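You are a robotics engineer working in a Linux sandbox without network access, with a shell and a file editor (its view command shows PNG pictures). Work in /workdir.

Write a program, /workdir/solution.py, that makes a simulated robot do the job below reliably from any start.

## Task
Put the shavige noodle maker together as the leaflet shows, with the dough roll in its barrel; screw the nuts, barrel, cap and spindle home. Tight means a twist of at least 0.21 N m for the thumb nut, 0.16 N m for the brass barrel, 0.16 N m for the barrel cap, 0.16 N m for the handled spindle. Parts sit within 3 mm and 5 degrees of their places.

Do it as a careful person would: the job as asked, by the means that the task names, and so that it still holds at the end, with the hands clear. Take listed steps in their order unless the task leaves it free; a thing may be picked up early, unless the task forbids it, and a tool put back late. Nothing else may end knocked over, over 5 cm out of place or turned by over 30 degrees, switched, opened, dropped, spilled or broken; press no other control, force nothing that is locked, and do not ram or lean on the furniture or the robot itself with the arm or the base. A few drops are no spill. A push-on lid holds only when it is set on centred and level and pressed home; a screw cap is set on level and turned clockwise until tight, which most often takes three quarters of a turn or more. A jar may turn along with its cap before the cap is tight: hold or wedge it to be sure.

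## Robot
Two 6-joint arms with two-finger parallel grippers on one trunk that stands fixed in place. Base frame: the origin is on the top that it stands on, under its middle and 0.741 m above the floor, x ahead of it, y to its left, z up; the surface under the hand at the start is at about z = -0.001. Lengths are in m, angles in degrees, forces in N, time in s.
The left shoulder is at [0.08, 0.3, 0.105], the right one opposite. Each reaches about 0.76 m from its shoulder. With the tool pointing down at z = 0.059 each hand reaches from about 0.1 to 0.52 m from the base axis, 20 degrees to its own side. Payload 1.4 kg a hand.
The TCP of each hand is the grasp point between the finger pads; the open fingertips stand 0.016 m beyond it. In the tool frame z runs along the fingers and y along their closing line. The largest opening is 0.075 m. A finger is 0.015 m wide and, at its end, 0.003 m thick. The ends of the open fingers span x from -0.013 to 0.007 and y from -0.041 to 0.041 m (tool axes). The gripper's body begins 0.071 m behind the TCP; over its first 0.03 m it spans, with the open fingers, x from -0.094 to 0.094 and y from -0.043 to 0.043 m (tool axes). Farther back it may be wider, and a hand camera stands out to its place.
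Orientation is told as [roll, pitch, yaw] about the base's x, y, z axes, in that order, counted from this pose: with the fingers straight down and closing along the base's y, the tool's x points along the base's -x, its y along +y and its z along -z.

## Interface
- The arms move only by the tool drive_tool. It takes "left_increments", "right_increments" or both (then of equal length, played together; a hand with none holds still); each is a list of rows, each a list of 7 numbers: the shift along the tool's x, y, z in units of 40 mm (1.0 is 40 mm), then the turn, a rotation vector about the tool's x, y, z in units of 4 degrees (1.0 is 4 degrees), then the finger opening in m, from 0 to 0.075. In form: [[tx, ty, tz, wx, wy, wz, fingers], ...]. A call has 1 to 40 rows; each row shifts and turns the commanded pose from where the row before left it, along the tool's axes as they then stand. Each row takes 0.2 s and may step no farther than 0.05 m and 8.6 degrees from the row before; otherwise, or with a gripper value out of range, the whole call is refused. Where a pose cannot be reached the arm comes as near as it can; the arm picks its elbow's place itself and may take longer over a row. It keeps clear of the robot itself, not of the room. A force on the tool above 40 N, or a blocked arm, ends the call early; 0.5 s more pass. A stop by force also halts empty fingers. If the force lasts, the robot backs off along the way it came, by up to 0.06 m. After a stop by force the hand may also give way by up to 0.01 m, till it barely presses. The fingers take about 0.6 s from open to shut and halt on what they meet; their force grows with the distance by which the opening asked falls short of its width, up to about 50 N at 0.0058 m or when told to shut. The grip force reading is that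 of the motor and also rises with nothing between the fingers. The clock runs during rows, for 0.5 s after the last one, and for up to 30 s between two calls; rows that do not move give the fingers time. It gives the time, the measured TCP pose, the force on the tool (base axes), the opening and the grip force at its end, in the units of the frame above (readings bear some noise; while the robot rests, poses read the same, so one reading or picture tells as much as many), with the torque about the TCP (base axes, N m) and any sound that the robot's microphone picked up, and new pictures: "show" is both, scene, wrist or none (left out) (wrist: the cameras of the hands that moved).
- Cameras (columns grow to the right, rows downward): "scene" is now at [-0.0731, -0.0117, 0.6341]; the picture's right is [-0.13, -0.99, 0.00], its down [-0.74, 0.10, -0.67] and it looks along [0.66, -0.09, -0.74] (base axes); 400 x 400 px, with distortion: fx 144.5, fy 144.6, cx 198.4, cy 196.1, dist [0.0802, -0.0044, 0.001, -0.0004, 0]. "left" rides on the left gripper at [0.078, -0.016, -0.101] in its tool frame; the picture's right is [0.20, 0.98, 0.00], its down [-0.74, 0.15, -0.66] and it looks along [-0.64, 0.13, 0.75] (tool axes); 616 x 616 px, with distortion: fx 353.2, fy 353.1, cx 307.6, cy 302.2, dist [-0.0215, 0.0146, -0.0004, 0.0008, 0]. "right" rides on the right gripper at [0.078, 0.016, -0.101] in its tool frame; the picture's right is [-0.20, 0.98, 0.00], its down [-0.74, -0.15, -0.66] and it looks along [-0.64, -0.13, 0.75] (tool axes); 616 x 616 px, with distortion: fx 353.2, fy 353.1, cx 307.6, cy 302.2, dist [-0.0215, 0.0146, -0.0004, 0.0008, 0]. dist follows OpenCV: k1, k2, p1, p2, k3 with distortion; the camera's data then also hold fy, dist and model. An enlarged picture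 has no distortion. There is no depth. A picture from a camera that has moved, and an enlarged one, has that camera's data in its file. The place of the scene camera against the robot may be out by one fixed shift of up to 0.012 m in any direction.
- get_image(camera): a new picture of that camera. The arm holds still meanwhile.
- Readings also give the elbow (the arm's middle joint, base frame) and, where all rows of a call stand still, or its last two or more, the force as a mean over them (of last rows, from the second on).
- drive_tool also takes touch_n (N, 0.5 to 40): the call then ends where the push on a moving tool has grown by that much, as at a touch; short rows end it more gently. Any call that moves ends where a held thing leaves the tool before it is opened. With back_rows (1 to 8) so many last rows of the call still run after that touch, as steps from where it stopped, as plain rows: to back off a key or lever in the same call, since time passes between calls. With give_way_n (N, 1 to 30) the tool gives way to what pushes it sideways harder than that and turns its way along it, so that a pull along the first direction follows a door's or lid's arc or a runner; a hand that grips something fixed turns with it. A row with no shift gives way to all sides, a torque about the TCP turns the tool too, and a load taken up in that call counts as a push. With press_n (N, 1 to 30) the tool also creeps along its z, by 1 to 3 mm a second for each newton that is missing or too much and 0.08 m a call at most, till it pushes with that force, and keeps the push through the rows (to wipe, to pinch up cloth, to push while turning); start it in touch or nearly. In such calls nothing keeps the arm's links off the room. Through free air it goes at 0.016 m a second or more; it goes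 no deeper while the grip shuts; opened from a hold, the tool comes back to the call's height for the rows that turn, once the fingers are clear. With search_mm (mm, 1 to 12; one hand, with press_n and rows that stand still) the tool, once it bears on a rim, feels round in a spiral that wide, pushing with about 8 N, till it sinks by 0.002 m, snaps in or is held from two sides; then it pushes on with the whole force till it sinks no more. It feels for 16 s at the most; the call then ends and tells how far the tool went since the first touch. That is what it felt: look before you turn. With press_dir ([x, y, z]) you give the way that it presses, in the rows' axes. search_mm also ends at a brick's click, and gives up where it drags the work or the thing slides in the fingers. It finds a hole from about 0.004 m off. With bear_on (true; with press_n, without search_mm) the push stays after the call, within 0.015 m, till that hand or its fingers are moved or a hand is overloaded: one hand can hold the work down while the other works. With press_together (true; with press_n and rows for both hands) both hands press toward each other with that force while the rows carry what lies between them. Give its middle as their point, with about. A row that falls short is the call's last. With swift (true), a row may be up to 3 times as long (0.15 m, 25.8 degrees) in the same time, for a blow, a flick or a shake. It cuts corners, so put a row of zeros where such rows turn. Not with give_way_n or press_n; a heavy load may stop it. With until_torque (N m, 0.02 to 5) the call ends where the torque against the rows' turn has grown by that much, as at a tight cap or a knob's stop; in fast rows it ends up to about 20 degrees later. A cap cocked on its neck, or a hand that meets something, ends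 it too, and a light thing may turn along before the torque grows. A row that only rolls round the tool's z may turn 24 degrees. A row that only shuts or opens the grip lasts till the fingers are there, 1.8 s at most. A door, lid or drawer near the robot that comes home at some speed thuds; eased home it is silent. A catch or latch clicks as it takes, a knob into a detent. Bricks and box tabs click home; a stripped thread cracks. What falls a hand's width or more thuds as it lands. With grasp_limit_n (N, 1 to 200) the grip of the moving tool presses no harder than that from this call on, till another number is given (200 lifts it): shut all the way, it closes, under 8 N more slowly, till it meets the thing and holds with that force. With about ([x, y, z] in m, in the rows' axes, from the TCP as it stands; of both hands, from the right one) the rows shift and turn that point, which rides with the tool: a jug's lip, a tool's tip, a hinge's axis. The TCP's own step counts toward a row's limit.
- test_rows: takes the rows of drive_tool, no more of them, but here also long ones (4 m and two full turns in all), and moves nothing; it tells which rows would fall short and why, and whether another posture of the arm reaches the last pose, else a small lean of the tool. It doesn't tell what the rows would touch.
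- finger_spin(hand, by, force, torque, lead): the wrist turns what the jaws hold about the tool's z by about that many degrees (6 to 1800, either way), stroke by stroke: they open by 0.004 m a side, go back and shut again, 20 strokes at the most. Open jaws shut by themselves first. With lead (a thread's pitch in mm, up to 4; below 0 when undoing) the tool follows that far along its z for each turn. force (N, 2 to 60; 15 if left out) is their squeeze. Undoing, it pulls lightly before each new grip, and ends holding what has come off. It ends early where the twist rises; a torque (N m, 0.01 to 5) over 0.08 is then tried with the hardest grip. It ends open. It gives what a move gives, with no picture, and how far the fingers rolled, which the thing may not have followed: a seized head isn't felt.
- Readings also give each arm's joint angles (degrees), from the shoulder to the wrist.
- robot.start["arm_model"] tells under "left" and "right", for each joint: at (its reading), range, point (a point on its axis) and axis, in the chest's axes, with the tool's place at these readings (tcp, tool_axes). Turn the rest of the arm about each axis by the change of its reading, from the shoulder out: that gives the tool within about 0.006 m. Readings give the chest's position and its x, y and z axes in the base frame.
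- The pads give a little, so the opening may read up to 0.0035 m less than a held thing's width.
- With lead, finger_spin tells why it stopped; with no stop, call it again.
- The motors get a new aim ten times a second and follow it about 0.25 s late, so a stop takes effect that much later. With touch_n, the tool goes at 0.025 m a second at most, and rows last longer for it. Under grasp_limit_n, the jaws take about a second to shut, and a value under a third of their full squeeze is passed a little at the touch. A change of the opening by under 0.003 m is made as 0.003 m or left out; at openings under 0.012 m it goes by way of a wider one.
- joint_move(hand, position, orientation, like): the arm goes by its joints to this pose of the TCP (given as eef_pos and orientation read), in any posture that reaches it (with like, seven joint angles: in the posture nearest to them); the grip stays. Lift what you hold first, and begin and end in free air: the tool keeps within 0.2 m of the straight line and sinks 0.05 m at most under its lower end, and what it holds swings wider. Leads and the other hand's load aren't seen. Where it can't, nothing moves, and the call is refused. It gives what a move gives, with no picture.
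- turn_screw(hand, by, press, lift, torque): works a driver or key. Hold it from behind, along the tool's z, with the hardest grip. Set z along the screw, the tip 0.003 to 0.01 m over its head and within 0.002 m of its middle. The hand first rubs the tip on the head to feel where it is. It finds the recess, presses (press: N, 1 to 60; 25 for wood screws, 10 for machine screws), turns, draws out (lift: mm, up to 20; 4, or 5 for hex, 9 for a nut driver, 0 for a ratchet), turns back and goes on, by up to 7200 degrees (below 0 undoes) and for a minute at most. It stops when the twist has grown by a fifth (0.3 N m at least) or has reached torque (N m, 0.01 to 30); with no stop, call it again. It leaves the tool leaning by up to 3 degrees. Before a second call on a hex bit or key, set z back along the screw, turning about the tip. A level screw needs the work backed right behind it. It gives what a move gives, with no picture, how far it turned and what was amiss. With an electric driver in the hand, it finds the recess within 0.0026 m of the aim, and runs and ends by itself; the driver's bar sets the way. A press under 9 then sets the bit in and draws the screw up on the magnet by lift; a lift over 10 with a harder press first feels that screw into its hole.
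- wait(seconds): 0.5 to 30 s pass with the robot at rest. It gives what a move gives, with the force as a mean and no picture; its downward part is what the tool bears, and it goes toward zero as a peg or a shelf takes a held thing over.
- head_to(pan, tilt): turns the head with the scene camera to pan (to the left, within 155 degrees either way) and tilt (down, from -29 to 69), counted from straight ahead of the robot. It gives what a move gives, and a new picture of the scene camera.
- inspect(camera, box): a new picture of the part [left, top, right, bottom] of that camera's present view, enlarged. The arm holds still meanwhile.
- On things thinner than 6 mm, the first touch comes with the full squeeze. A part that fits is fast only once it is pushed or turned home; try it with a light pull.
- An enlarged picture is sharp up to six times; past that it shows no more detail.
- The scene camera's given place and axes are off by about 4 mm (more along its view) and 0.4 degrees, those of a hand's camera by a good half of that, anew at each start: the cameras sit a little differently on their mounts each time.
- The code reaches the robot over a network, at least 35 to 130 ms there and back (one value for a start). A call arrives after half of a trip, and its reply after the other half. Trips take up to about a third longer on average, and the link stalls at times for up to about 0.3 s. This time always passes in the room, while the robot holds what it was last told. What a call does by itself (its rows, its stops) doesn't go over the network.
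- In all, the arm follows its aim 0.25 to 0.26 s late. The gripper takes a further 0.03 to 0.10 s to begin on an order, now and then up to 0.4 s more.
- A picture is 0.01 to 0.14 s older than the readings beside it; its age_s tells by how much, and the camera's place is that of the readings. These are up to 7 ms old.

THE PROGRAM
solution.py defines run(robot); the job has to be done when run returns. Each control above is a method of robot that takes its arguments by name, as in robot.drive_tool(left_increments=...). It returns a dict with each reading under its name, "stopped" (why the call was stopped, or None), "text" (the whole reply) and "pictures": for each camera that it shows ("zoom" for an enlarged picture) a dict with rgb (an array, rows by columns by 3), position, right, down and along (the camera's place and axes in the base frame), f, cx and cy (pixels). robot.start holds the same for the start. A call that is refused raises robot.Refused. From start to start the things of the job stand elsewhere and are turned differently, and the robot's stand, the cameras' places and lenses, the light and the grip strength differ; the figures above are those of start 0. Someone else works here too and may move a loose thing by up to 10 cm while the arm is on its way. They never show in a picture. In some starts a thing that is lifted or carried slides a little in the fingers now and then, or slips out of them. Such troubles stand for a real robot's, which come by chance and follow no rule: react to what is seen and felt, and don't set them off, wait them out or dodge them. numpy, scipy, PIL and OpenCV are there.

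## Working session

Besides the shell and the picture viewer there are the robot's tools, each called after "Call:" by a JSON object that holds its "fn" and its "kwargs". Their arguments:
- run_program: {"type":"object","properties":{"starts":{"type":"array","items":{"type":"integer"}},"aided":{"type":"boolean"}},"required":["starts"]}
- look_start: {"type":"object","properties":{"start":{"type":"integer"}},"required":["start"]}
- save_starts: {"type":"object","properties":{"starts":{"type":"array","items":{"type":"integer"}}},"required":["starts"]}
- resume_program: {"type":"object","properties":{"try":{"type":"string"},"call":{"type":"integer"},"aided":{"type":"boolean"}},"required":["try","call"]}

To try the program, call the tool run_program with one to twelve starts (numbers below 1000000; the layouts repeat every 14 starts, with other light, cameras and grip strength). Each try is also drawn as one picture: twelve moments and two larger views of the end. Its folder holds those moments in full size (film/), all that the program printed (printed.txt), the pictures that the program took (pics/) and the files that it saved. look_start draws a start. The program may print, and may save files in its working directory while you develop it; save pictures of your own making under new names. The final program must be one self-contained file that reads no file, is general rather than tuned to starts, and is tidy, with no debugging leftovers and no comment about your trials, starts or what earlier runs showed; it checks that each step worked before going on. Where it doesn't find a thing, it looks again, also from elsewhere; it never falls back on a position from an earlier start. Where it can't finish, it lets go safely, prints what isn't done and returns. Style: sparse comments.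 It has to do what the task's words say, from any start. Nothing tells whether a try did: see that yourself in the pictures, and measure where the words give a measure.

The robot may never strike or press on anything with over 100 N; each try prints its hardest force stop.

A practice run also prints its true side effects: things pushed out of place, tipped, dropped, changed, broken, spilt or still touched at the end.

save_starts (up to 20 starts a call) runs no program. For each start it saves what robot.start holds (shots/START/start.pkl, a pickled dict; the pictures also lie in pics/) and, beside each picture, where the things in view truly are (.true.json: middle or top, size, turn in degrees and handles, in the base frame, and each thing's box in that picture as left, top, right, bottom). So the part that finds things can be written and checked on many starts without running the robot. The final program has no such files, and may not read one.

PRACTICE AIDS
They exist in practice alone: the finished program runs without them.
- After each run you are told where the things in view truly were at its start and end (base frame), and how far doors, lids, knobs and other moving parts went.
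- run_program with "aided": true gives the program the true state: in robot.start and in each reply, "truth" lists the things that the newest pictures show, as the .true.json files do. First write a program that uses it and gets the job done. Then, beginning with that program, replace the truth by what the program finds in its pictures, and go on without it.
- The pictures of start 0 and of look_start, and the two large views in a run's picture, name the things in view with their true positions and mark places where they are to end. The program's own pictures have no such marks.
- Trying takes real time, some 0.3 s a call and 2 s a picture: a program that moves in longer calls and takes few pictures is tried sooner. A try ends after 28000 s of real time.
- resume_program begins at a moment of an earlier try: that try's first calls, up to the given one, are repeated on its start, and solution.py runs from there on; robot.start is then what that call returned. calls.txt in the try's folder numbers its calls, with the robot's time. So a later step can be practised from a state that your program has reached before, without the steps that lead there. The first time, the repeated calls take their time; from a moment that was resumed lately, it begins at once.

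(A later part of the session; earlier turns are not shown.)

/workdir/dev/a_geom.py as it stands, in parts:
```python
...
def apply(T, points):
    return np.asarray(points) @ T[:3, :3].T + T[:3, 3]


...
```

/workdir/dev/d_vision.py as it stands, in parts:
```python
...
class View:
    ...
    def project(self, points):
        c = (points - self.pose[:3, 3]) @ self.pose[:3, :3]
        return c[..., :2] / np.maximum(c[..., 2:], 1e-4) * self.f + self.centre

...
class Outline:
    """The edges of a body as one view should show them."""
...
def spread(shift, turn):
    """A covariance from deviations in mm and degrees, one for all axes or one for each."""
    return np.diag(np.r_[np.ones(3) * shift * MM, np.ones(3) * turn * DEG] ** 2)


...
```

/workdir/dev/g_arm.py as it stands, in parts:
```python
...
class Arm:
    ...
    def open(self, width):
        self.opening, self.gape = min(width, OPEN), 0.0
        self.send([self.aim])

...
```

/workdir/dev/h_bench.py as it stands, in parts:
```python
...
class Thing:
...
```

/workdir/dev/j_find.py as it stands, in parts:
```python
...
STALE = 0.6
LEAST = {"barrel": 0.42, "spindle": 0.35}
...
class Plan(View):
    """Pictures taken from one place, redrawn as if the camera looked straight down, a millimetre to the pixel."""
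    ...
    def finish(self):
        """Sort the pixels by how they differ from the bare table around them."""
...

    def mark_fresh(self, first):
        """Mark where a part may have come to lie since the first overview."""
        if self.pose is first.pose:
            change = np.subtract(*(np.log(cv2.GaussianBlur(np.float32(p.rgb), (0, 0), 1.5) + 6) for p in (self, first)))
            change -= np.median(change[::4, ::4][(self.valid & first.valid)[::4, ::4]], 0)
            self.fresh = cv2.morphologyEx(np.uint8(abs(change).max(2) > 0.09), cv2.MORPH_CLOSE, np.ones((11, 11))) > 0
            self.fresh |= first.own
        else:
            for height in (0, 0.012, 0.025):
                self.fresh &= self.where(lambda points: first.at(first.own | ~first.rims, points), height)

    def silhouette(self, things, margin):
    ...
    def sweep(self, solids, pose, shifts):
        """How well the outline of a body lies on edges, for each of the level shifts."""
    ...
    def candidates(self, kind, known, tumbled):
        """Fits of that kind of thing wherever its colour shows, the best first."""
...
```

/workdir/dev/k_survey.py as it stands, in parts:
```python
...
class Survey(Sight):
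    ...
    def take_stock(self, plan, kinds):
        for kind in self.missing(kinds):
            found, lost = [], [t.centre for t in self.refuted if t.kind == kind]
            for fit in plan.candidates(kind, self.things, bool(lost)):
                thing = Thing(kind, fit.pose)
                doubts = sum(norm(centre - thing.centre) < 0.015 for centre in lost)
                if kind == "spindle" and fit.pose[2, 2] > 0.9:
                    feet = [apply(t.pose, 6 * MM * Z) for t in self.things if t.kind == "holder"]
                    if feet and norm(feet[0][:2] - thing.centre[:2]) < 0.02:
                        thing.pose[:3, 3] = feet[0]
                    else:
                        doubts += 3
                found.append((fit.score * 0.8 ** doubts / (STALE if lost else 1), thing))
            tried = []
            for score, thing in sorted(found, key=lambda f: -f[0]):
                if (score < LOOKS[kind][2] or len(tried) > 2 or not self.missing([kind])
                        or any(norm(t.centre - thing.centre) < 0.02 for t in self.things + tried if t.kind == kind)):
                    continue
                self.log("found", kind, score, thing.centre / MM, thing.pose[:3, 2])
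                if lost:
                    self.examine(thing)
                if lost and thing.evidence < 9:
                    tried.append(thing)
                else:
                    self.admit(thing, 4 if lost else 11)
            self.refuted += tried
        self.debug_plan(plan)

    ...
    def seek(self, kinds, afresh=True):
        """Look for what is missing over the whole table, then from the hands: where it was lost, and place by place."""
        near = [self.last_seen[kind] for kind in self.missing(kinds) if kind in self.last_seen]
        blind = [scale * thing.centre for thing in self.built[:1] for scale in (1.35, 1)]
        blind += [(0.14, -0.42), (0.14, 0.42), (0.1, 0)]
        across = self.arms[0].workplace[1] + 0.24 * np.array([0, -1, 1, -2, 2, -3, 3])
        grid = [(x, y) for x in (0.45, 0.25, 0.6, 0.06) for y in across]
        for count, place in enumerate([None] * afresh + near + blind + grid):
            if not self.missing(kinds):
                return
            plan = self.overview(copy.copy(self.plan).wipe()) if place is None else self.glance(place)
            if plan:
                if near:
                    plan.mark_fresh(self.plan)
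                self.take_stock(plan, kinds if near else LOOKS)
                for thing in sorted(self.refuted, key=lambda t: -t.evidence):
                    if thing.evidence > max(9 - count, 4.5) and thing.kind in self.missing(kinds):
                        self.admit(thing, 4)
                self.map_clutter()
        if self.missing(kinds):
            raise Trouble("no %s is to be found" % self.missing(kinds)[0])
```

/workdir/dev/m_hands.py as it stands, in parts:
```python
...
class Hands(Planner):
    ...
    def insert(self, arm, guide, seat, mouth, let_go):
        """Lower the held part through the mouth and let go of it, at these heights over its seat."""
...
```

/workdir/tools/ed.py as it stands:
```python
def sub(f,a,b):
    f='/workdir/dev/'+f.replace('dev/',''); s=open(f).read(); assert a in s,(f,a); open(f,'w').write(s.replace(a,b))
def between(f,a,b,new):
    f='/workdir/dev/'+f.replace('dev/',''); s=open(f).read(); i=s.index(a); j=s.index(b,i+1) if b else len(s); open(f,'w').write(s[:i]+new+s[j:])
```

```bash
cd /workdir && grep -l "\.plan" tools/*.py; cat dev/offl.py; cat dev/d_vision.py
```

```text
tools/worlds.py
import importlib, glob, os
globals().update(vars(importlib.import_module(sorted(os.path.basename(f)[:-3] for f in glob.glob('/workdir/dev/?_*.py'))[-1])))
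from devtools import *
from fake import Fake
from aid import KIND, all_truth
def wide(a): return a if a.shape[1]==2320 else np.pad(a,[(0,0),(160,160),(0,0)][:a.ndim])
def plan(l):
    d=glob.glob('/workdir/runs/03[01]_start%d'%l)[0]; f,c,p,v=pickle.load(open(d+'/over.pkl','rb')); P=Plan(p[:3,3],-.004); P.rgb=wide(cv2.imread(d+'/over.png')[...,::-1])
    P.valid=wide(np.unpackbits(v).reshape(800,2000)>0)
    return P.finish()
class Quiet:
    def log(s,*a): pass
    debug=debug_plan=save=log
SHIFTS={40:-.4,68:-.4,110:-.4,124:-.4,152:-.4,194:-.4,54:-.1,138:-.1,166:-.1,132:-.3,136:.1}
def world(Cls,n):
    l=n%14; by=Y*SHIFTS.get(n,0)+{68:(-.012,.004,0),132:(.004,0,0)}.get(n,0)
    s=type('W',(Quiet,Cls),{})(Fake(n)); th,s.clutter,s.corner,s.table=pickle.load(open('/workdir/v/world%d.pkl'%l,'rb')); s.corner=s.corner+by
    s.things=[Thing(k,T if k=='plate' else shifted(T,by)) for k,T in th]; s.built=[t for t in s.things if t.kind=='base']
    s.base.pose=frame(s.base.pose[:3,3],rot(Z*heading(s.base.pose[:3,0])))
    d=glob.glob('/workdir/runs/03[01]_start%d'%l)[0]; f,c,p,v=pickle.load(open(d+'/over.pkl','rb')); s.plan=Plan(p[:3,3],-.004); s.plan.valid=wide(np.unpackbits(v).reshape(800,2000)>0)
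    for a in s.arms: a.follow([ASIDE if a.span(ASIDE)<s.SPAN else FOLDED])
    return s
from c_shapes import *


class View:
    """An undistorted picture, the pose of its camera and the bodies that may stand in the way."""

    BINS = 12

    def __init__(self, rgb, f, centre, pose, screens=(), valid=None):
        self.rgb, self.f, self.centre, self.pose = rgb, f, np.array(centre, float), pose
        self.screens = list(screens)
        self.valid = np.ones(rgb.shape[:2], bool) if valid is None else valid
        smooth = cv2.GaussianBlur(np.sqrt(rgb.astype(np.float32) + 8), (0, 0), 0.8)
        self.gx, self.gy = (cv2.Scharr(smooth, cv2.CV_32F, k, 1 - k) / 32 for k in (1, 0))
        self.grain = max(0.03, np.median(norm(self.gx[::3, ::3], axis=2)[self.valid[::3, ::3]]))
        self.maps = {}

    def behind(self, screens):
        twin = copy.copy(self)
        twin.screens = self.screens + screens
        return twin

    def project(self, points):
        c = (points - self.pose[:3, 3]) @ self.pose[:3, :3]
        return c[..., :2] / np.maximum(c[..., 2:], 1e-4) * self.f + self.centre

    def on_plane(self, pixels, z):
        x = (np.asarray(pixels, float) - self.centre) / self.f
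        rays = np.concatenate([x, np.ones_like(x[..., :1])], -1) @ self.pose[:3, :3].T
        return self.pose[:3, 3] + rays * (z - self.pose[2, 3]) / rays[..., 2:]

    def sees(self, points):
        u, v = np.round(self.project(points)).astype(int).T
        seen = (u > 2) & (v > 2) & (u < self.valid.shape[1] - 3) & (v < self.valid.shape[0] - 3)
        seen[seen] = self.valid[v[seen], u[seen]]
        seen[seen] = ~hidden(self.screens, self.pose[:3, 3], points[seen])
        return seen

    def edge_maps(self, cell):
        """For each direction, how near an edge of that direction is, on a grid of cell pixels."""
        if cell not in self.maps:
            xx, yy, xy = (cv2.GaussianBlur(cv2.transform(a * b, np.ones((1, 3))), (0, 0), 0.7) for a, b in
                          ((self.gx, self.gx), (self.gy, self.gy), (self.gx, self.gy)))
            power, angle = cv2.cartToPolar(xx - yy, 2 * xy)
            strength, maps = power / (power + float(4.5 * self.grain) ** 2), []
            for k in range(self.BINS):
                m = strength * np.exp(4 * np.cos(angle - 2 * np.pi * k / self.BINS) - 4)
                m = cv2.dilate(m, np.ones((cell | 1, cell | 1)))[::cell, ::cell]
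                maps.append(np.pad(cv2.GaussianBlur(m, (0, 0), 0.8), 1))
            self.maps[cell] = np.array(maps)
        return self.maps[cell]

    def edges_across(self, pixels, normals, reach):
        """Offsets and strengths of the edges met along each normal."""
        steps = np.arange(-reach - 1, reach + 2)
        where = (pixels[:, None] + steps[:, None] * normals[:, None]).astype(np.float32)
        gx, gy = (cv2.remap(g, where, None, cv2.INTER_LINEAR) for g in (self.gx, self.gy))
        nx, ny = normals.T[..., None, None]
        across, along = norm(gx * nx + gy * ny, axis=2), norm(gy * nx - gx * ny, axis=2)
        a, b, c = across[:, :-2], across[:, 1:-1], across[:, 2:]
        power = np.maximum(b ** 2 - 4 * along[:, 1:-1] ** 2, 0) * (b > a) * (b >= c)
        offsets = steps[1:-1] + np.clip((c - a) / np.maximum(4 * b - 2 * a - 2 * c, 1e-6), -0.5, 0.5)
        return offsets, power / (power + (3 * self.grain) ** 2)


class Outline:
    """The edges of a body as one view should show them."""

    def __init__(self, solids, pose, view, spacing=5):
        eye = view.pose[:3, 3]
        local_eye = apply(inv(pose), eye)
        rows = np.vstack([s.edges(local_eye, spacing * norm(local_eye) / view.f) for s in solids])
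        rows = rows[~hidden([(solids, np.eye(4))], local_eye, rows[:, :3])]
        self.whole = rows[:, 6].sum()
        rows = rows[view.sees(apply(pose, rows[:, :3]))]
        self.points, self.weights = apply(pose, rows[:, :3]), rows[:, 6]
        self.pixels = view.project(self.points)
        along = view.project(self.points + 1e-5 * rows[:, 3:6] @ pose[:3, :3].T) - self.pixels
        self.normals = unit(along[:, ::-1] * [1, -1])
        self.bins = np.round(heading(self.normals.T) / np.pi * View.BINS).astype(int) % View.BINS
        moves = [*np.eye(3)] + [np.cross(axis, self.points - pose[:3, 3]) for axis in np.eye(3)]
        self.flow = np.stack([(view.project(self.points + 1e-6 * m) - self.pixels) / 1e-6 for m in moves], -1)


class Fit:
    """A body's pose pulled onto the edges in some views.

    score is the share of its unhidden edges that the pictures show and seen the share that is unhidden. evidence
    also grows with their length. info is the inverse covariance that the pictures give for a twist of the pose.
    """

    def __init__(self, solids, pose, prior, views, widths=(4, 1.6, 0.8), start=None):
        self.pose = pose if start is None else start
        self.score, self.seen, self.evidence, self.info = 0.0, 0.0, 0.0, np.zeros((6, 6))
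        stiffness = inv(prior + 1e-12 * np.eye(6))
        for width in widths:
            lines = [(Outline(solids, self.pose, v), v) for v in views]
            whole = sum(o.whole for o, _ in lines)
            lines = [(o, v) for o, v in lines if len(o.weights) > 5]
            if not lines:
                self.score = self.seen = self.evidence = 0.0
                return
            found = [v.edges_across(o.pixels, o.normals, int(3 * width) + 2) for o, v in lines]
            offsets, strengths = (np.vstack(column) for column in zip(*found))
            slope = np.vstack([np.einsum("nk,nkj->nj", o.normals, o.flow) for o, _ in lines])
            weights = np.concatenate([o.weights for o, _ in lines])
            trust = min(1.0, 60 / weights.sum())
            away, twist = gap(pose, self.pose), np.zeros(6)
            for sigma in np.maximum(width * np.array([1, 1, 0.85, 0.7, 0.6, 0.5, 0.5]), 0.7):
                misses = offsets - (slope @ twist)[:, None]
                likely = strengths * np.exp(-0.5 * (misses / sigma) ** 2)
                total = likely.sum(1)
                pull = weights * trust / (total + 0.15) / max(sigma / 1.4, 0.7) ** 2
                self.info = slope.T @ (slope * (pull * total)[:, None])
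                push = slope.T @ (pull * (likely * misses).sum(1)) - stiffness @ (away + twist)
                twist = twist + np.linalg.solve(self.info + stiffness, push)
            self.pose = nudged(self.pose, twist)
            misses = offsets - (slope @ twist)[:, None]
            self.score = np.average((strengths * np.exp(-0.5 * (misses / 1.3) ** 2)).max(1), weights=weights)
            self.seen, self.evidence = weights.sum() / whole, (self.score - 0.3) * np.sqrt(weights.sum())


def spread(shift, turn):
    """A covariance from deviations in mm and degrees, one for all axes or one for each."""
    return np.diag(np.r_[np.ones(3) * shift * MM, np.ones(3) * turn * DEG] ** 2)


def slide(solids, pose, prior, view, cell, keep):
    """The best places for a body's outline when it is slid over the picture, as (score, pose)."""
    line = Outline(solids, pose, view, 3 + cell)
    if len(line.weights) < 8:
        return []
    pick = slice(None, None, len(line.weights) // 260 + 1)
    flow = np.average(line.flow, 0, line.weights)
    scatter = flow @ prior @ flow.T + np.eye(2)
    limit = np.minimum(3 * np.sqrt(np.diag(scatter)), 300) // cell + 1
    grid = cell * np.stack(np.meshgrid(*(np.arange(-n, n + 1) for n in limit)), -1)
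    far = np.einsum("...i,ij,...j", grid, inv(scatter), grid)
    gain, near = prior @ flow.T @ inv(scatter), far < 10
    maps = view.edge_maps(cell)
    where = (line.pixels[pick, :, None] + line.flow[pick] @ gain @ grid[near].T) / cell + 1.5
    u, v = (np.clip(where[:, k], 0, maps.shape[2 - k] - 1).astype(int) for k in (0, 1))
    score = np.zeros(far.shape)
    score[near] = np.average(maps[line.bins[pick, None], v, u], 0, line.weights[pick]) * (1 - 0.008 * far[near])
    peaks = np.argwhere((score == ndimage.maximum_filter(score, 5)) & (score > 0.75 * score.max()))
    peaks = sorted(map(tuple, peaks), key=lambda at: -score[at])[:keep]
    return [(score[at], nudged(pose, gain @ grid[at])) for at in peaks]


def locate(solids, guesses, prior, views, cell=4, keep=3):
    """The best fit of a body near any of the guessed poses."""
    starts = [(score, guess, start) for guess in guesses
              for score, start in slide(solids, guess, prior, views[0], cell, keep)]
    starts = sorted(starts, key=lambda s: -s[0])[:keep] or [(0, guesses[0], guesses[0])]
    widths = (1.2 * cell, 0.6 * cell, 1.4, 0.8)
    return max((Fit(solids, guess, prior, views, widths, start) for _, guess, start in starts),
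               key=lambda fit: fit.score)


def shake(solids, fit, prior, view):
    """Better a fit that may have caught on wrong edges, by random jumps of some pixels in all its freedoms."""
    rng = np.random.default_rng(0)
    for reach in (20, 10, 14, 7):
        line = Outline(solids, fit.pose, view, 10)
        if len(line.weights) < 8:
            break
        slope, shares = np.einsum("nk,nkj->nj", line.normals, line.flow), line.weights / line.weights.sum()
        stiffness = slope.T @ (slope * shares[:, None]) * 6 / reach ** 2 + inv(prior + 1e-12 * np.eye(6))
        jumps = rng.normal(size=(4000, 6)) @ inv(np.linalg.cholesky(stiffness))
        strengths = view.edges_across(line.pixels, line.normals, 4 * reach)[1]
        strengths = ndimage.gaussian_filter1d(ndimage.maximum_filter1d(strengths, reach // 2 | 1), reach / 6)
        steps = np.clip(slope @ jumps.T + 4 * reach + 0.5, 0, 8 * reach).astype(int)
        best = np.argsort(shares @ np.take_along_axis(strengths, steps, 1))[-4:]
        fit = max([fit] + [Fit(solids, nudged(fit.pose, jump), prior, [view], (reach / 3, reach / 5, 1.4, 0.8))
                           for jump in jumps[best]], key=lambda f: f.score)
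    return fit


def trace_thread(pose, view, way):
    """The spindle's pose, shifted and leant along way so that its shank lies on the stripes of the thread."""
    axis = pose[:3, 2]
    side = unit(np.cross(axis, pose[:3, 3] - view.pose[:3, 3]))
    points = pose[:3, 3] + np.moveaxis(np.mgrid[0:224, -64:65], 0, -1) @ (axis, side) * MM / 4
    strip = cv2.remap(np.sqrt(np.float32(view.rgb) + 8), np.float32(view.project(points)), None, cv2.INTER_LINEAR)
    strip = np.pad(cv2.GaussianBlur(strip, (0, 0), 1), ((8, 8), (0, 0), (0, 0)), "edge")
    # Only stripes differ more over half a pitch than over a whole one.
    half, whole = (cv2.blur(norm(step, axis=2), (1, 24))
                   for step in (strip[12:-4] - strip[4:-12], strip[16:] - strip[:-16]))
    band = cv2.blur(cv2.blur(np.clip((half - whole) / (half + whole + 1e-3) - 0.1, 0, 0.4), (49, 1)), (7, 1))
    (tip, top), rows = np.mgrid[-36:37, -36:37].reshape(2, -1), np.arange(2, 224, 4)
    score = band[rows, np.int32(64.5 + tip[:, None] + np.outer(top - tip, rows / 224))].mean(1)
    best = (score * (1 - 2e-5 * tip ** 2 - 1.5e-4 * top ** 2)).argmax()
    if score[best] < 0.05 or abs(way @ side) < 0.4:
        return pose
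    return nudged(pose, np.r_[way * tip[best], np.cross(axis, way) * (top - tip)[best] / 0.056] * MM / 4 / (way @ side))
```

```bash
cd /workdir && cat > tools/lost.py <<'E'
# offline bench: rank of the true place of a lost part among the overview's candidates
import sys; sys.path.insert(0,'/workdir/dev')
from offl import *
import re
def load(f):
    jpg,ff,table,pose,valid,things=pickle.load(open(f,'rb'))
    P=Plan(pose[:3,3],table); P.pose=pose; P.f=ff; P.rgb=cv2.imdecode(jpg,1)
    if P.rgb.shape[1]!=2320: return None,None
    P.valid=np.unpackbits(valid).reshape(P.SIZE)>0
    return P,[Thing(k,T) for k,T in things]
def cases():
    for d in sorted(glob.glob('/workdir/runs/0[5-9]*_start*')):
        fs=sorted(glob.glob(d+'/dbg/*.plan'))
        if len(fs)<3 or not os.path.exists(d+'/state_0.pkl'): continue
        try: st=pickle.load(open(d+'/state_0.pkl','rb'))
        except Exception: continue
        first=st['plan']
        if first.rgb.shape[1]!=2320: continue
        for f in fs:
            n=int(f[-9:-5])
            if n<=st['calls']: continue
            P,things=load(f)
            if not np.allclose(P.pose,first.pose): continue
            P.pose,P.centre=first.pose,first.centre
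            log=[l.split() for l in open(d+'/log.txt') if l[0].isdigit()]
            kinds=[l[3] for l in log if l[2]=='found' and int(l[0])<=n]
            kind=kinds[-1]
            # true place: first later good check that is away from the places known at the first survey
            old=[t.centre for t in st['things'] if t.kind==kind]; true=None
            for g in sorted(glob.glob(d+'/dbg/*_check_%s.pkl'%kind)):
                if int(os.path.basename(g)[:4])>n:
                    c=pickle.load(open(g,'rb')); t=Thing(kind,c['fit'])
                    if c['score']>.45 and (len(old)==1 or min(norm(t.centre-o) for o in old)>.012): true=t; break
            if true is None: continue
            known=[t for t in things if t.kind!=kind or (len(old)>1 and (min(norm(t.centre-o) for o in old)<.004 or (t.pose[2,3]>P.table+.008 and t.pose[2,2]>.99)))]
            yield d.split('/')[-1],n,kind,P,first,known,true
if __name__=='__main__':
    part=int(sys.argv[1]); 
    for k,(d,n,kind,P,first,known,true) in enumerate(cases()):
        if k%2!=part: continue
        P.finish(); P.mark_fresh(first)
        fits=P.candidates(kind,known,True); ths=[]
        for f in fits:
            t=Thing(kind,f.pose)
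            if all(norm(t.centre-u.centre)>.02 for _,u in ths): ths.append((f.score/STALE,t))
        rank=next((i for i,(s,t) in enumerate(ths) if norm((t.centre-true.centre)[:2])<.028),None)
        print(d,n,kind,'true',(true.centre/MM).round(),'tilt %.0f'%(np.arccos(true.pose[2,2].clip(-1,1))/DEG),'rank',rank,'score %.2f'%(ths[rank][0] if rank is not None else 0),'need',LOOKS[kind][2],'false',['%.2f'%s for i,(s,t) in enumerate(ths[:4]) if i!=rank],flush=True)
E
(python tools/lost.py 0 > v/l0.txt 2>&1 & python tools/lost.py 1 > v/l1.txt 2>&1; wait); sort v/l0.txt v/l1.txt
```

```text
068_start206 128 cup true [  22. -644.    8.] tilt 0 rank 0 score 1.40 need 0.6 false ['1.26', '1.14', '0.99']
068_start206 178 cup true [  24. -648.    8.] tilt 0 rank 0 score 1.42 need 0.6 false ['1.29', '1.12', '1.01']
068_start206 572 sieve true [ 211. -532.   -1.] tilt 0 rank 0 score 1.37 need 0.72 false ['1.06', '0.96', '0.81']
068_start206 821 spindle true [ 405. -649.   31.] tilt 1 rank 0 score 1.14 need 0.28 false ['0.87', '0.60', '0.31']
068_start206 886 spindle true [ 418. -564.   30.] tilt 0 rank 0 score 0.85 need 0.28 false ['0.64', '0.32', '0.30']
068_start207 183 leg true [ 500. -311.    2.] tilt 90 rank 0 score 1.18 need 0.55 false ['0.38', '0.16']
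068_start207 552 barrel true [ 374. -404.   16.] tilt 95 rank 0 score 1.20 need 0.5 false ['0.67']
068_start207 600 barrel true [ 375. -405.   18.] tilt 95 rank 0 score 1.24 need 0.5 false ['0.71']
068_start207 641 barrel true [ 375. -405.   17.] tilt 94 rank 0 score 1.23 need 0.5 false ['0.71']
068_start207 767 dough true [ 487. -187.   10.] tilt 90 rank 0 score 1.51 need 0.7 false ['0.55', '0.26']
068_start208 220 collar true [ 414. -101.    4.] tilt 0 rank 0 score 1.36 need 0.4 false []
068_start208 620 piston true [ 481. -315.    6.] tilt 0 rank 0 score 0.96 need 0.71 false ['0.76', '0.63', '0.61']
068_start209 1031 cap true [ 363. -410.   17.] tilt 138 rank 0 score 1.26 need 0.5 false []
068_start209 148 cup true [ 270. -133.    8.] tilt 0 rank 0 score 1.38 need 0.6 false ['1.28', '0.90', '0.77']
068_start209 305 nut true [250. 265.   7.] tilt 90 rank None score 0.00 need 0.68 false ['1.32', '1.06', '1.06', '0.93']
068_start209 550 nut true [250. 265.   7.] tilt 90 rank None score 0.00 need 0.68 false ['1.14', '1.00', '0.96', '0.87']
068_start209 975 cap true [ 389. -397.   16.] tilt 138 rank 0 score 1.14 need 0.5 false ['0.34']
068_start210 516 barrel true [ 619. -362.   17.] tilt 95 rank 0 score 1.17 need 0.5 false []
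068_start210 804 spindle true [ 250. -236.    0.] tilt 90 rank 1 score 0.88 need 0.28 false ['1.05', '0.62', '0.26']
068_start211 409 nut true [471. -91.   1.] tilt 180 rank 2 score 1.03 need 0.68 false ['1.21', '1.16', '0.96']
068_start211 678 dough true [ 432. -415.   12.] tilt 90 rank 0 score 1.32 need 0.7 false ['0.70']
068_start211 763 piston true [ 516. -472.    6.] tilt 180 rank 0 score 1.32 need 0.71 false []
```

```bash
cd /workdir && cat > /tmp/n.py <<'E'
import sys; sys.path.insert(0,'/workdir/tools')
from lost import *
for d,n,kind,P,first,known,true in cases():
    if n!=305: continue
    P.finish(); P.mark_fresh(first)
    pts=apply(true.pose,true.skin)
    for nm,m in dict(valid=P.valid,large=P.large,grey=P.colours['grey'],pale=P.colours['pale'],cov=P.covered,fresh=P.fresh).items(): print(nm,P.at(m,pts).mean())
    fit=Fit(true.solids,true.pose,spread((4,4,2),(1.5,1.5,6)),[P],(3,2,1.4,.8)); print(fit.score,fit.seen,gap(true.pose,fit.pose)/U)
    sh=np.array(box(np.arange(-15,16,3)*MM,np.arange(-15,16,3)*MM,[0]))
    print('sweep',P.sweep(true.solids,true.pose,sh).max())
    u,v=P.project(true.centre).astype(int)
    c=lambda m: cv2.resize(m[v-40:v+40,u-40:u+40],(480,480),interpolation=cv2.INTER_CUBIC)
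    a=c(P.rgb); b=a.copy()
    for p in Outline(true.solids,fit.pose,P,2).pixels: cv2.circle(b,tuple(np.int32((p-(u-40,v-40)+.5)*6)),2,(255,0,0),-1)
    e=c(np.uint8(np.stack([P.covered,P.fresh,P.colours['grey']],2))*200)
    cv2.imwrite('v/a.png',np.hstack([a,b,e])[...,::-1]); break
E
python /tmp/n.py
```

```text
valid 1.0
large 0.0
grey 1.0
pale 0.42748091603053434
cov 0.35877862595419846
fresh 1.0
0.5036497138913397 1.0 [ 1.77 -0.18 -0.06 -0.18 -0.61 -0.22]
sweep 0.5097086348729887
```

View /workdir/v/a.png

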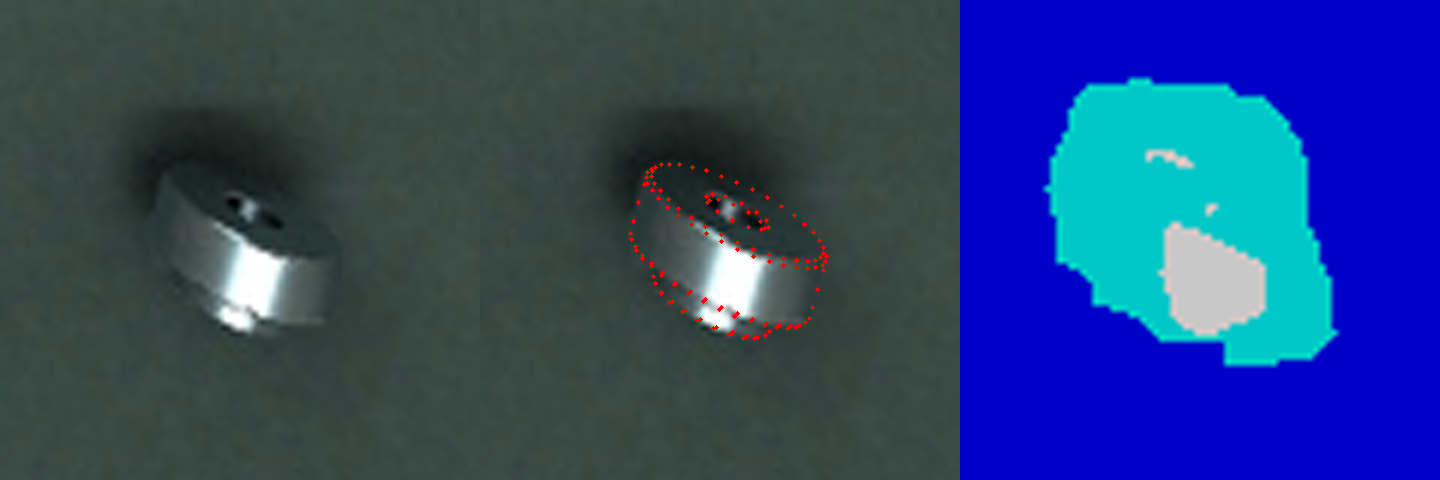

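```bash
cd /workdir && python - <<'E'
import sys; sys.path.insert(0,'tools')
from ed import sub
sub('dev/j_find.py','def mark_fresh(self, first):','def mark_fresh(self, first, known):')
sub('dev/j_find.py','''            self.fresh = cv2.morphologyEx(np.uint8(abs(change).max(2) > 0.09), cv2.MORPH_CLOSE, np.ones((11, 11))) > 0
            self.fresh |= first.own
''','''            changed = cv2.morphologyEx(np.uint8(abs(change).max(2) > 0.09), cv2.MORPH_CLOSE, np.ones((11, 11))) > 0
            self.fresh = changed & ~self.silhouette(known, 3) | first.own & ~self.silhouette(known, 11)
''')
sub('dev/k_survey.py','plan.mark_fresh(self.plan)','plan.mark_fresh(self.plan, self.things)')
sub('tools/lost.py','P.mark_fresh(first)','P.mark_fresh(first,known)')
E
(python tools/lost.py 0 > v/l0.txt 2>&1 & python tools/lost.py 1 > v/l1.txt 2>&1; wait); sort v/l0.txt v/l1.txt
```

```text
                ~~~~~~~~~~~~^^^^^^^
                ~~~~~~~~~~~~^^^^^^^
    P.finish(); P.mark_fresh(first)
    P.finish(); P.mark_fresh(first)
  File "/workdir/tools/lost.py", line 41, in <module>
  File "/workdir/tools/lost.py", line 41, in <module>
Traceback (most recent call last):
Traceback (most recent call last):
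TypeError: Plan.mark_fresh() missing 1 required positional argument: 'known'
TypeError: Plan.mark_fresh() missing 1 required positional argument: 'known'Traceback (most recent call last):
  File "<stdin>", line 10, in <module>
  File "/workdir/tools/ed.py", line 2, in sub
    f='/workdir/dev/'+f.replace('dev/',''); s=open(f).read(); assert a in s,(f,a); open(f,'w').write(s.replace(a,b))
                                              ~~~~^^^
FileNotFoundError: [Errno 2] No such file or directory: '/workdir/dev/tools/lost.py'
```

```bash
cd /workdir && sed -i 's/P.mark_fresh(first)/P.mark_fresh(first,known)/' tools/lost.py && (python tools/lost.py 0 > v/l0.txt 2>&1 & python tools/lost.py 1 > v/l1.txt 2>&1; wait); sort v/l0.txt v/l1.txt
```

```text
068_start206 128 cup true [  22. -644.    8.] tilt 0 rank 0 score 1.40 need 0.6 false ['1.14', '1.01', '0.60']
068_start206 178 cup true [  24. -648.    8.] tilt 0 rank 0 score 1.42 need 0.6 false ['1.12', '1.02', '0.01']
068_start206 572 sieve true [ 211. -532.   -1.] tilt 0 rank 0 score 1.37 need 0.72 false ['0.96', '0.28', '0.04']
068_start206 821 spindle true [ 405. -649.   31.] tilt 1 rank 0 score 0.87 need 0.28 false ['0.69', '0.50', '0.16']
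068_start206 886 spindle true [ 418. -564.   30.] tilt 0 rank 0 score 0.85 need 0.28 false ['0.64', '0.32', '0.29']
068_start207 183 leg true [ 500. -311.    2.] tilt 90 rank 0 score 1.18 need 0.55 false ['0.38', '0.16']
068_start207 552 barrel true [ 374. -404.   16.] tilt 95 rank 0 score 1.20 need 0.5 false ['0.67']
068_start207 600 barrel true [ 375. -405.   18.] tilt 95 rank 0 score 1.24 need 0.5 false ['0.71']
068_start207 641 barrel true [ 375. -405.   17.] tilt 94 rank 0 score 1.23 need 0.5 false ['0.71']
068_start207 767 dough true [ 487. -187.   10.] tilt 90 rank 0 score 1.51 need 0.7 false ['0.55', '0.26']
068_start208 220 collar true [ 414. -101.    4.] tilt 0 rank 0 score 1.36 need 0.4 false []
068_start208 620 piston true [ 481. -315.    6.] tilt 0 rank 0 score 0.96 need 0.71 false ['0.76', '0.63', '0.61']
068_start209 1031 cap true [ 363. -410.   17.] tilt 138 rank 0 score 1.26 need 0.5 false []
068_start209 148 cup true [ 270. -133.    8.] tilt 0 rank 0 score 1.38 need 0.6 false ['0.76', '0.62', '0.60']
068_start209 305 nut true [250. 265.   7.] tilt 90 rank 0 score 0.66 need 0.68 false ['0.57', '0.54', '0.39']
068_start209 550 nut true [250. 265.   7.] tilt 90 rank 0 score 0.75 need 0.68 false ['0.65', '0.63', '0.25']
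068_start209 975 cap true [ 389. -397.   16.] tilt 138 rank 0 score 1.14 need 0.5 false ['0.34']
068_start210 516 barrel true [ 619. -362.   17.] tilt 95 rank 0 score 1.17 need 0.5 false []
068_start210 804 spindle true [ 250. -236.    0.] tilt 90 rank 1 score 0.88 need 0.28 false ['1.05', '0.62', '0.26']
068_start211 409 nut true [471. -91.   1.] tilt 180 rank 0 score 1.03 need 0.68 false ['0.96']
068_start211 678 dough true [ 432. -415.   12.] tilt 90 rank 0 score 1.16 need 0.7 false []
068_start211 763 piston true [ 516. -472.    6.] tilt 180 rank 0 score 1.32 need 0.71 false []
```

```bash
cd /workdir && python - <<'E'
import sys; sys.path.insert(0,'tools')
from ed import sub
sub('k_survey.py','fit.score * 0.8 ** doubts / (STALE if lost else 1)','fit.score * 0.8 ** doubts * (1.2 / STALE if lost else 1)')
E
cat tools/dry.py; cat tools/par.sh; cat dev/g_arm.py
```

```text
# dry run of the whole job on the kinematic stand-in with perfect vision
import sys,traceback; sys.path.insert(0,'/workdir/dev')
from offl import *
class F: pass
class Dry(Job):
    def look(s,arm,*a): f=F(); f.pose=s.camera(arm); return f
    def cross_check(s,arm,g):
        m=arm.load.centre; a,b=(unit(s.camera(x)[:3,3]-m) for x in (arm,arm.load.witness)); s.wit='wit az%.0f el%.0f d%.2f'%(abs(wrap(heading(a)-heading(b)))/DEG,np.arcsin(b[2])/DEG,norm(s.camera(arm.load.witness)[:3,3]-m))
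    wit='NO WITNESS'
    def match(s,t,view,prior,guesses=(),anchor=None,thorough=0):
        f=F(); f.pose=t.pose.copy(); f.score=f.seen=1.; return f
    def pick(s,arm,part,n): s.robot.grip=s.holds[part.kind].widths[n]-.001; super().pick(arm,part,n)
    def embrace(s,arc,*a): s.robot.grip=arc.band[2]*MM-.001; super().embrace(arc,*a)
    def tighten(s,arc,kind,pitch): arc.arm.shut(50); arc.sweep(arc.yaw-20*DEG,.7,pitch); arc.strain(.4); return True
Arm.FRICTION=Arm.PLAY=Arm.SOFTNESS=np.zeros(6)
import m_hands; m_hands.trace_thread=lambda p,*a:p
for l in map(int,sys.argv[1:]):
    t0=time.time(); s=world(Dry,l); out=[]
    s.log=lambda *a: a[0]=='move' and (abs(a[5])>35 or a[2]=='stop') and out.append('%s%s %s l%d'%(a[1][:4],'*' if a[2]=='stop' else '','LR'[a[3]],a[5])) or a[0]=='wrench' and out.append(str(np.round(a[2:])))
    for k,p in (('sieve',(.143,-.377)),('piston',(.138,-.402))):
        if s.missing([k]): s.things.append(Thing(k,frame((p[0],p[1]+SHIFTS.get(l,0),s.table))))
    try:
        for st in STEPS:
            try: s.step(*st)
            except Trouble as e:
                out.append(str(e))
                for t in s.things: t.sure=True
                s.step(*st)
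        s.clear_hands()
    except Exception: print(traceback.format_exc()[-900:])
    print(l,' | '.join(out),s.wit,'cpu %.0fs sim %.0fs calls %d'%(time.time()-t0,s.robot.t,s.robot.n))
#!/bin/bash
# par.sh script : run script on layouts 0-13 in two processes
export OMP_NUM_THREADS=1 OPENBLAS_NUM_THREADS=1
python -u $1 0 1 2 3 4 5 6 > /tmp/p0.txt 2>&1 &
python -u $1 7 8 9 10 11 12 13 > /tmp/p1.txt 2>&1; wait; cat /tmp/p0.txt /tmp/p1.txt
from f_body import *

WEIGHTS = {"collar": 4.3, "barrel": 3.1, "cap": 2.4, "spindle": 1.2, "nut": 0.9}


def camera_pose(picture):
    return frame(picture["position"], rot(rotvec(np.array([picture[k] for k in ("right", "down", "along")]).T)))


def gaze(picture):
    """Where the camera's axis meets the table."""
    eye, along = np.array(picture["position"]), np.array(picture["along"])
    return eye - along * eye[2] / along[2]


def line(start, end, count=6):
    return np.array([nudged(start, s * gap(start, end)) for s in np.linspace(0, 1, count + 1)[1:]])


class Arm:
    """One arm. Angles and poses are true ones: the readings plus the offsets that the cameras found."""

    FRICTION = np.array([0.24, 0.55, 0.45, 0.55, 0.45, 0.36]) * DEG
    PLAY = np.array([0.14, 0.035, 0.025, 0.035, 0.03, 0.05]) * DEG
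    SOFTNESS = np.array([0.72, 0.72, 0.72, 5.2, 5.2, 5.2]) * DEG
    JITTER = 0.18 * DEG

    def __init__(self, robot, side):
        start = robot.start
        self.robot, self.side, self.lens = robot, side, start["pictures"][side]
        self.chain = Chain(start["arm_model"][side], start["chest position"])
        self.workplace = gaze(start["pictures"]["scene"])
        self.offsets, self.links, self.load, self.ready = np.zeros(6), None, None, True
        self.read(start)
        self.mount = self.given_mount = inv(self.chain.forward(self.motors)) @ camera_pose(self.lens)
        self.hull = Hull(self.chain, self.mount[:3, 3])
        self.opening, self.gape, self.aim, self.adrift = min(self.width, OPEN), 0.0, self.motors, True
        self.friction, self.bias = self.FRICTION, np.zeros(6)

    @property
    def q(self):
        return self.links + self.offsets + self.sag

    @property
    def tool(self):
        return self.chain.forward(self.q)

    def within(self, q):
        return np.clip(q, *(self.chain.limits + np.array([2, -2]) * DEG).T + self.offsets)

    def span(self, q):
        """How far to the arm's own side of the workplace the fingers or the camera reach."""
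        tools = self.chain.forward(q)
        reach = np.array([tools, tools @ self.mount])[..., 1, 3] - self.workplace[1]
        return (reach * np.sign(self.chain.points[0, 1])).max(0)

    def bearing(self, q):
        """How far the command has to lie off the motors to carry the load."""
        weight = WEIGHTS.get(self.load.kind, 0.4) if self.load else 0
        return self.bias - weight * self.SOFTNESS * self.chain.levers(q, self.chain.home[:3, 3])

    def note(self, reading):
        coarse, fine = np.array(self.angles)[Chain.USED] * DEG, self.chain.inverse(self.chain.stand @ reading)
        self.motors = fine if (abs(fine - coarse) < DEG).all() else coarse
        self.links = np.clip(self.motors if self.links is None else self.links,
                             self.motors - self.PLAY, self.motors + self.PLAY)
        self.sag = self.chain.droop(self.links)

    def read(self, reply):
        axes = Rotation.from_euler("xyz", reply[self.side + "_orientation"], degrees=True).as_matrix() @ DOWN
        self.width, self.angles = reply[self.side + "_width"], reply[self.side + "_joint angles"]
        self.note(frame(reply[self.side + "_eef_pos"], axes))
        self.force = np.array(reply[self.side + "_contact_force"])
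        self.torque = np.array(reply[self.side + "_ft_torque"])

    def regain_aim(self):
        """A stop, or the other arm's joint move, shifts the commanded pose; a joint move on the spot sets it anew."""
        pose = inv(self.chain.stand) @ self.chain.forward(self.motors)
        angles = Rotation.from_matrix(pose[:3, :3] @ DOWN).as_euler("xyz", degrees=True)
        try:
            reply = self.robot.joint_move(hand=self.side, position=pose[:3, 3].tolist(), orientation=angles.tolist(),
                                          like=list(self.angles))
        except self.robot.Refused:
            return
        self.aim, self.adrift = self.motors, bool(reply["stopped"])
        self.read(reply)

    def send(self, aims, **options):
        """Command these motor angles, one for each row; tells whether a rise in torque ended the move."""
        poses = self.chain.forward(np.vstack([self.aim, aims]))
        steps = inv(poses[:-1]) @ poses[1:]
        rows = np.c_[steps[:, :3, 3] / 0.04, rotvec(steps[:, :3, :3]) / (4 * DEG), np.full(len(aims), self.opening)]
        short = False
        for first in range(0, len(rows), 40):
            reply = self.robot.drive_tool(**{self.side + "_increments": rows[first:first + 40].tolist()}, **options)
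            self.read(reply)
            if reply["stopped"]:
                self.aim, self.adrift = self.motors, True
                if "torque grew" in reply["stopped"]:
                    return True
                if "left the tool" in reply["stopped"]:
                    self.unload()
                raise Trouble(reply["stopped"])
            short |= "out of reach" in reply["text"]
            self.adrift |= short
            if "would meet" in reply["text"]:
                self.aim = self.motors
                raise Trouble("the %s arm comes too near the robot" % self.side)
        self.aim = self.motors if short else aims[-1]
        return False

    def follow(self, path, pace=1.0, free=True, **options):
        """Go through the joint angles of path, leading each joint by its friction."""
        path = np.vstack([self.q, path])
        if self.chain.margin(path[1:] - self.offsets).min() < 0:
            raise Trouble("a pose is out of reach")
        dense = np.vstack([path[:1]] + [np.linspace(a, b, 9)[1:] for a, b in zip(path, path[1:])])
        poses = self.chain.forward(dense)
        steps = inv(poses[:-1]) @ poses[1:]
        effort = np.maximum(norm(steps[:, :3, 3], axis=1) / 0.036, norm(rotvec(steps[:, :3, :3]), axis=1) / (7 * DEG))
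        done = np.r_[0, np.cumsum(effort + 1e-9)] / pace
        count = int(done[-1] + 0.8 * min(done[-1], 1.25)) + 1
        shares = np.minimum(1, 0.5 + np.minimum(np.arange(count), np.arange(count)[::-1]))
        marks = np.r_[0, np.cumsum(shares)] / shares.sum() * done[-1]
        way = np.array([np.interp(marks, done, column) for column in dense.T]).T
        way -= self.offsets + self.chain.droop(way)
        lead, aims = np.zeros(6), []
        for before, after, bearing in zip(way, way[1:], self.bearing(way[1:])):
            lead = np.clip(lead + (after - before) / (0.25 * DEG), -1, 1)
            aim = after + bearing + lead * (self.friction + self.PLAY)
            aims += self.rows_to(aims[-1] if aims else self.aim, aim, 3 if "swift" in options else 1)
        stopped = self.send(aims, **options)
        lag = gap(self.chain.forward(self.motors), self.chain.forward(self.aim - self.bearing(self.q)))
        if free and (norm(lag[:3]) > 0.035 or norm(lag[3:]) > 7 * DEG):
            self.aim, self.adrift = self.motors, True
            raise Trouble("the %s arm did not get where it was sent" % self.side)
        if free and pace < 0.6:
            self.learn(lead)
        return stopped

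    def rows_to(self, start, end, stride=1):
        twist = gap(self.chain.forward(start), self.chain.forward(end)) / stride
        return list(np.linspace(start, end, int(max(norm(twist[:3]) / 0.048, norm(twist[3:]) / (8.4 * DEG))) + 2)[1:])

    def learn(self, lead):
        """Keep track of how far friction and a load hold the joints off their command."""
        surprise = (abs(lead) == 1) * (self.aim - self.motors - self.bearing(self.q) - lead * self.friction)
        self.friction = np.clip(self.friction + 0.08 * lead * surprise, 0.5 * self.FRICTION, 1.6 * self.FRICTION)
        if self.load:
            self.bias = self.bias + 0.2 * surprise

    def straight(self, pose, pace=1.0, free=True, **options):
        return self.follow(self.chain.inverse(line(self.tool, pose)), pace, free, **options)

    def nudge(self, pose, twist, tolerance, free=True):
        """Move a pose that rides with the tool by a small twist, with as few joints as that takes."""
        ride = inv(self.tool) @ pose
        effect = np.array([gap(pose, T @ ride) for T in self.chain.forward(self.q + 1e-6 * np.eye(6))]).T
        effect, wanted = effect / 1e-6 / tolerance[:, None], twist / tolerance
        used = effect * (np.arange(1, 64)[:, None, None] >> np.arange(6) & 1)
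        squares = np.swapaxes(used, 1, 2) @ used
        moves = np.linalg.solve(squares + np.eye(6) / (10 * DEG) ** 2, (wanted @ used)[..., None])
        cost = (((used @ moves)[..., 0] - wanted) ** 2).sum(1) + np.einsum("nii", squares) * (0.6 * self.JITTER) ** 2
        move = moves[cost.argmin(), :, 0]
        way, still = np.sign(move), self.motors + self.bearing(self.q)
        strain = np.clip(way * (self.aim - still), 0.85 * self.friction, (5 if free else 1.6) * self.friction)
        slack = way * self.PLAY - abs(way) * (self.motors - self.links)
        self.send(self.rows_to(self.aim, still + move + slack + way * strain))
        if free:
            self.learn(way)

    def open(self, width):
        self.opening, self.gape = min(width, OPEN), 0.0
        self.send([self.aim])

    def shut(self, force):
        self.opening, self.gape = 0.0, max(self.opening, self.gape)
        self.send([self.aim], grasp_limit_n=force)

    def unload(self):
        part, self.load, self.bias = self.load, None, np.zeros(6)
        if part:
            part.pose, part.solids = self.tool @ part.grip, SHAPES[part.kind]
```

```bash
cd /workdir && export OMP_NUM_THREADS=1 OPENBLAS_NUM_THREADS=1; (python -u tools/dry.py 2 > /tmp/p0.txt 2>&1 & python -u tools/dry.py 5 > /tmp/p1.txt 2>&1; wait); cat /tmp/p0.txt /tmp/p1.txt; cat > inject.json <<'E'
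{"212":{"drop":[5,8]},"213":{"drop":[7,12]},"214":{"drop":[6,2,13]},"215":{"drop":[7,9]},"216":{"drop":[8,11,4]},"217":{"drop":[5,10]}}
E
cmp solution.py tools/sol_dev.py && echo harness
```

```text
2 barr R l-67 | spin* R l-112 | spin L l75 | [ 30. -35.  55.  19. -31.] wit az88 el20 d0.21 cpu 57s sim 803s calls 512
5 barr* R l97 | barr R l59 | spin* R l-45 | spin L l89 | [ 30. -50.  30.  23.  -2.] wit az62 el20 d0.21 cpu 71s sim 817s calls 521
harness
```

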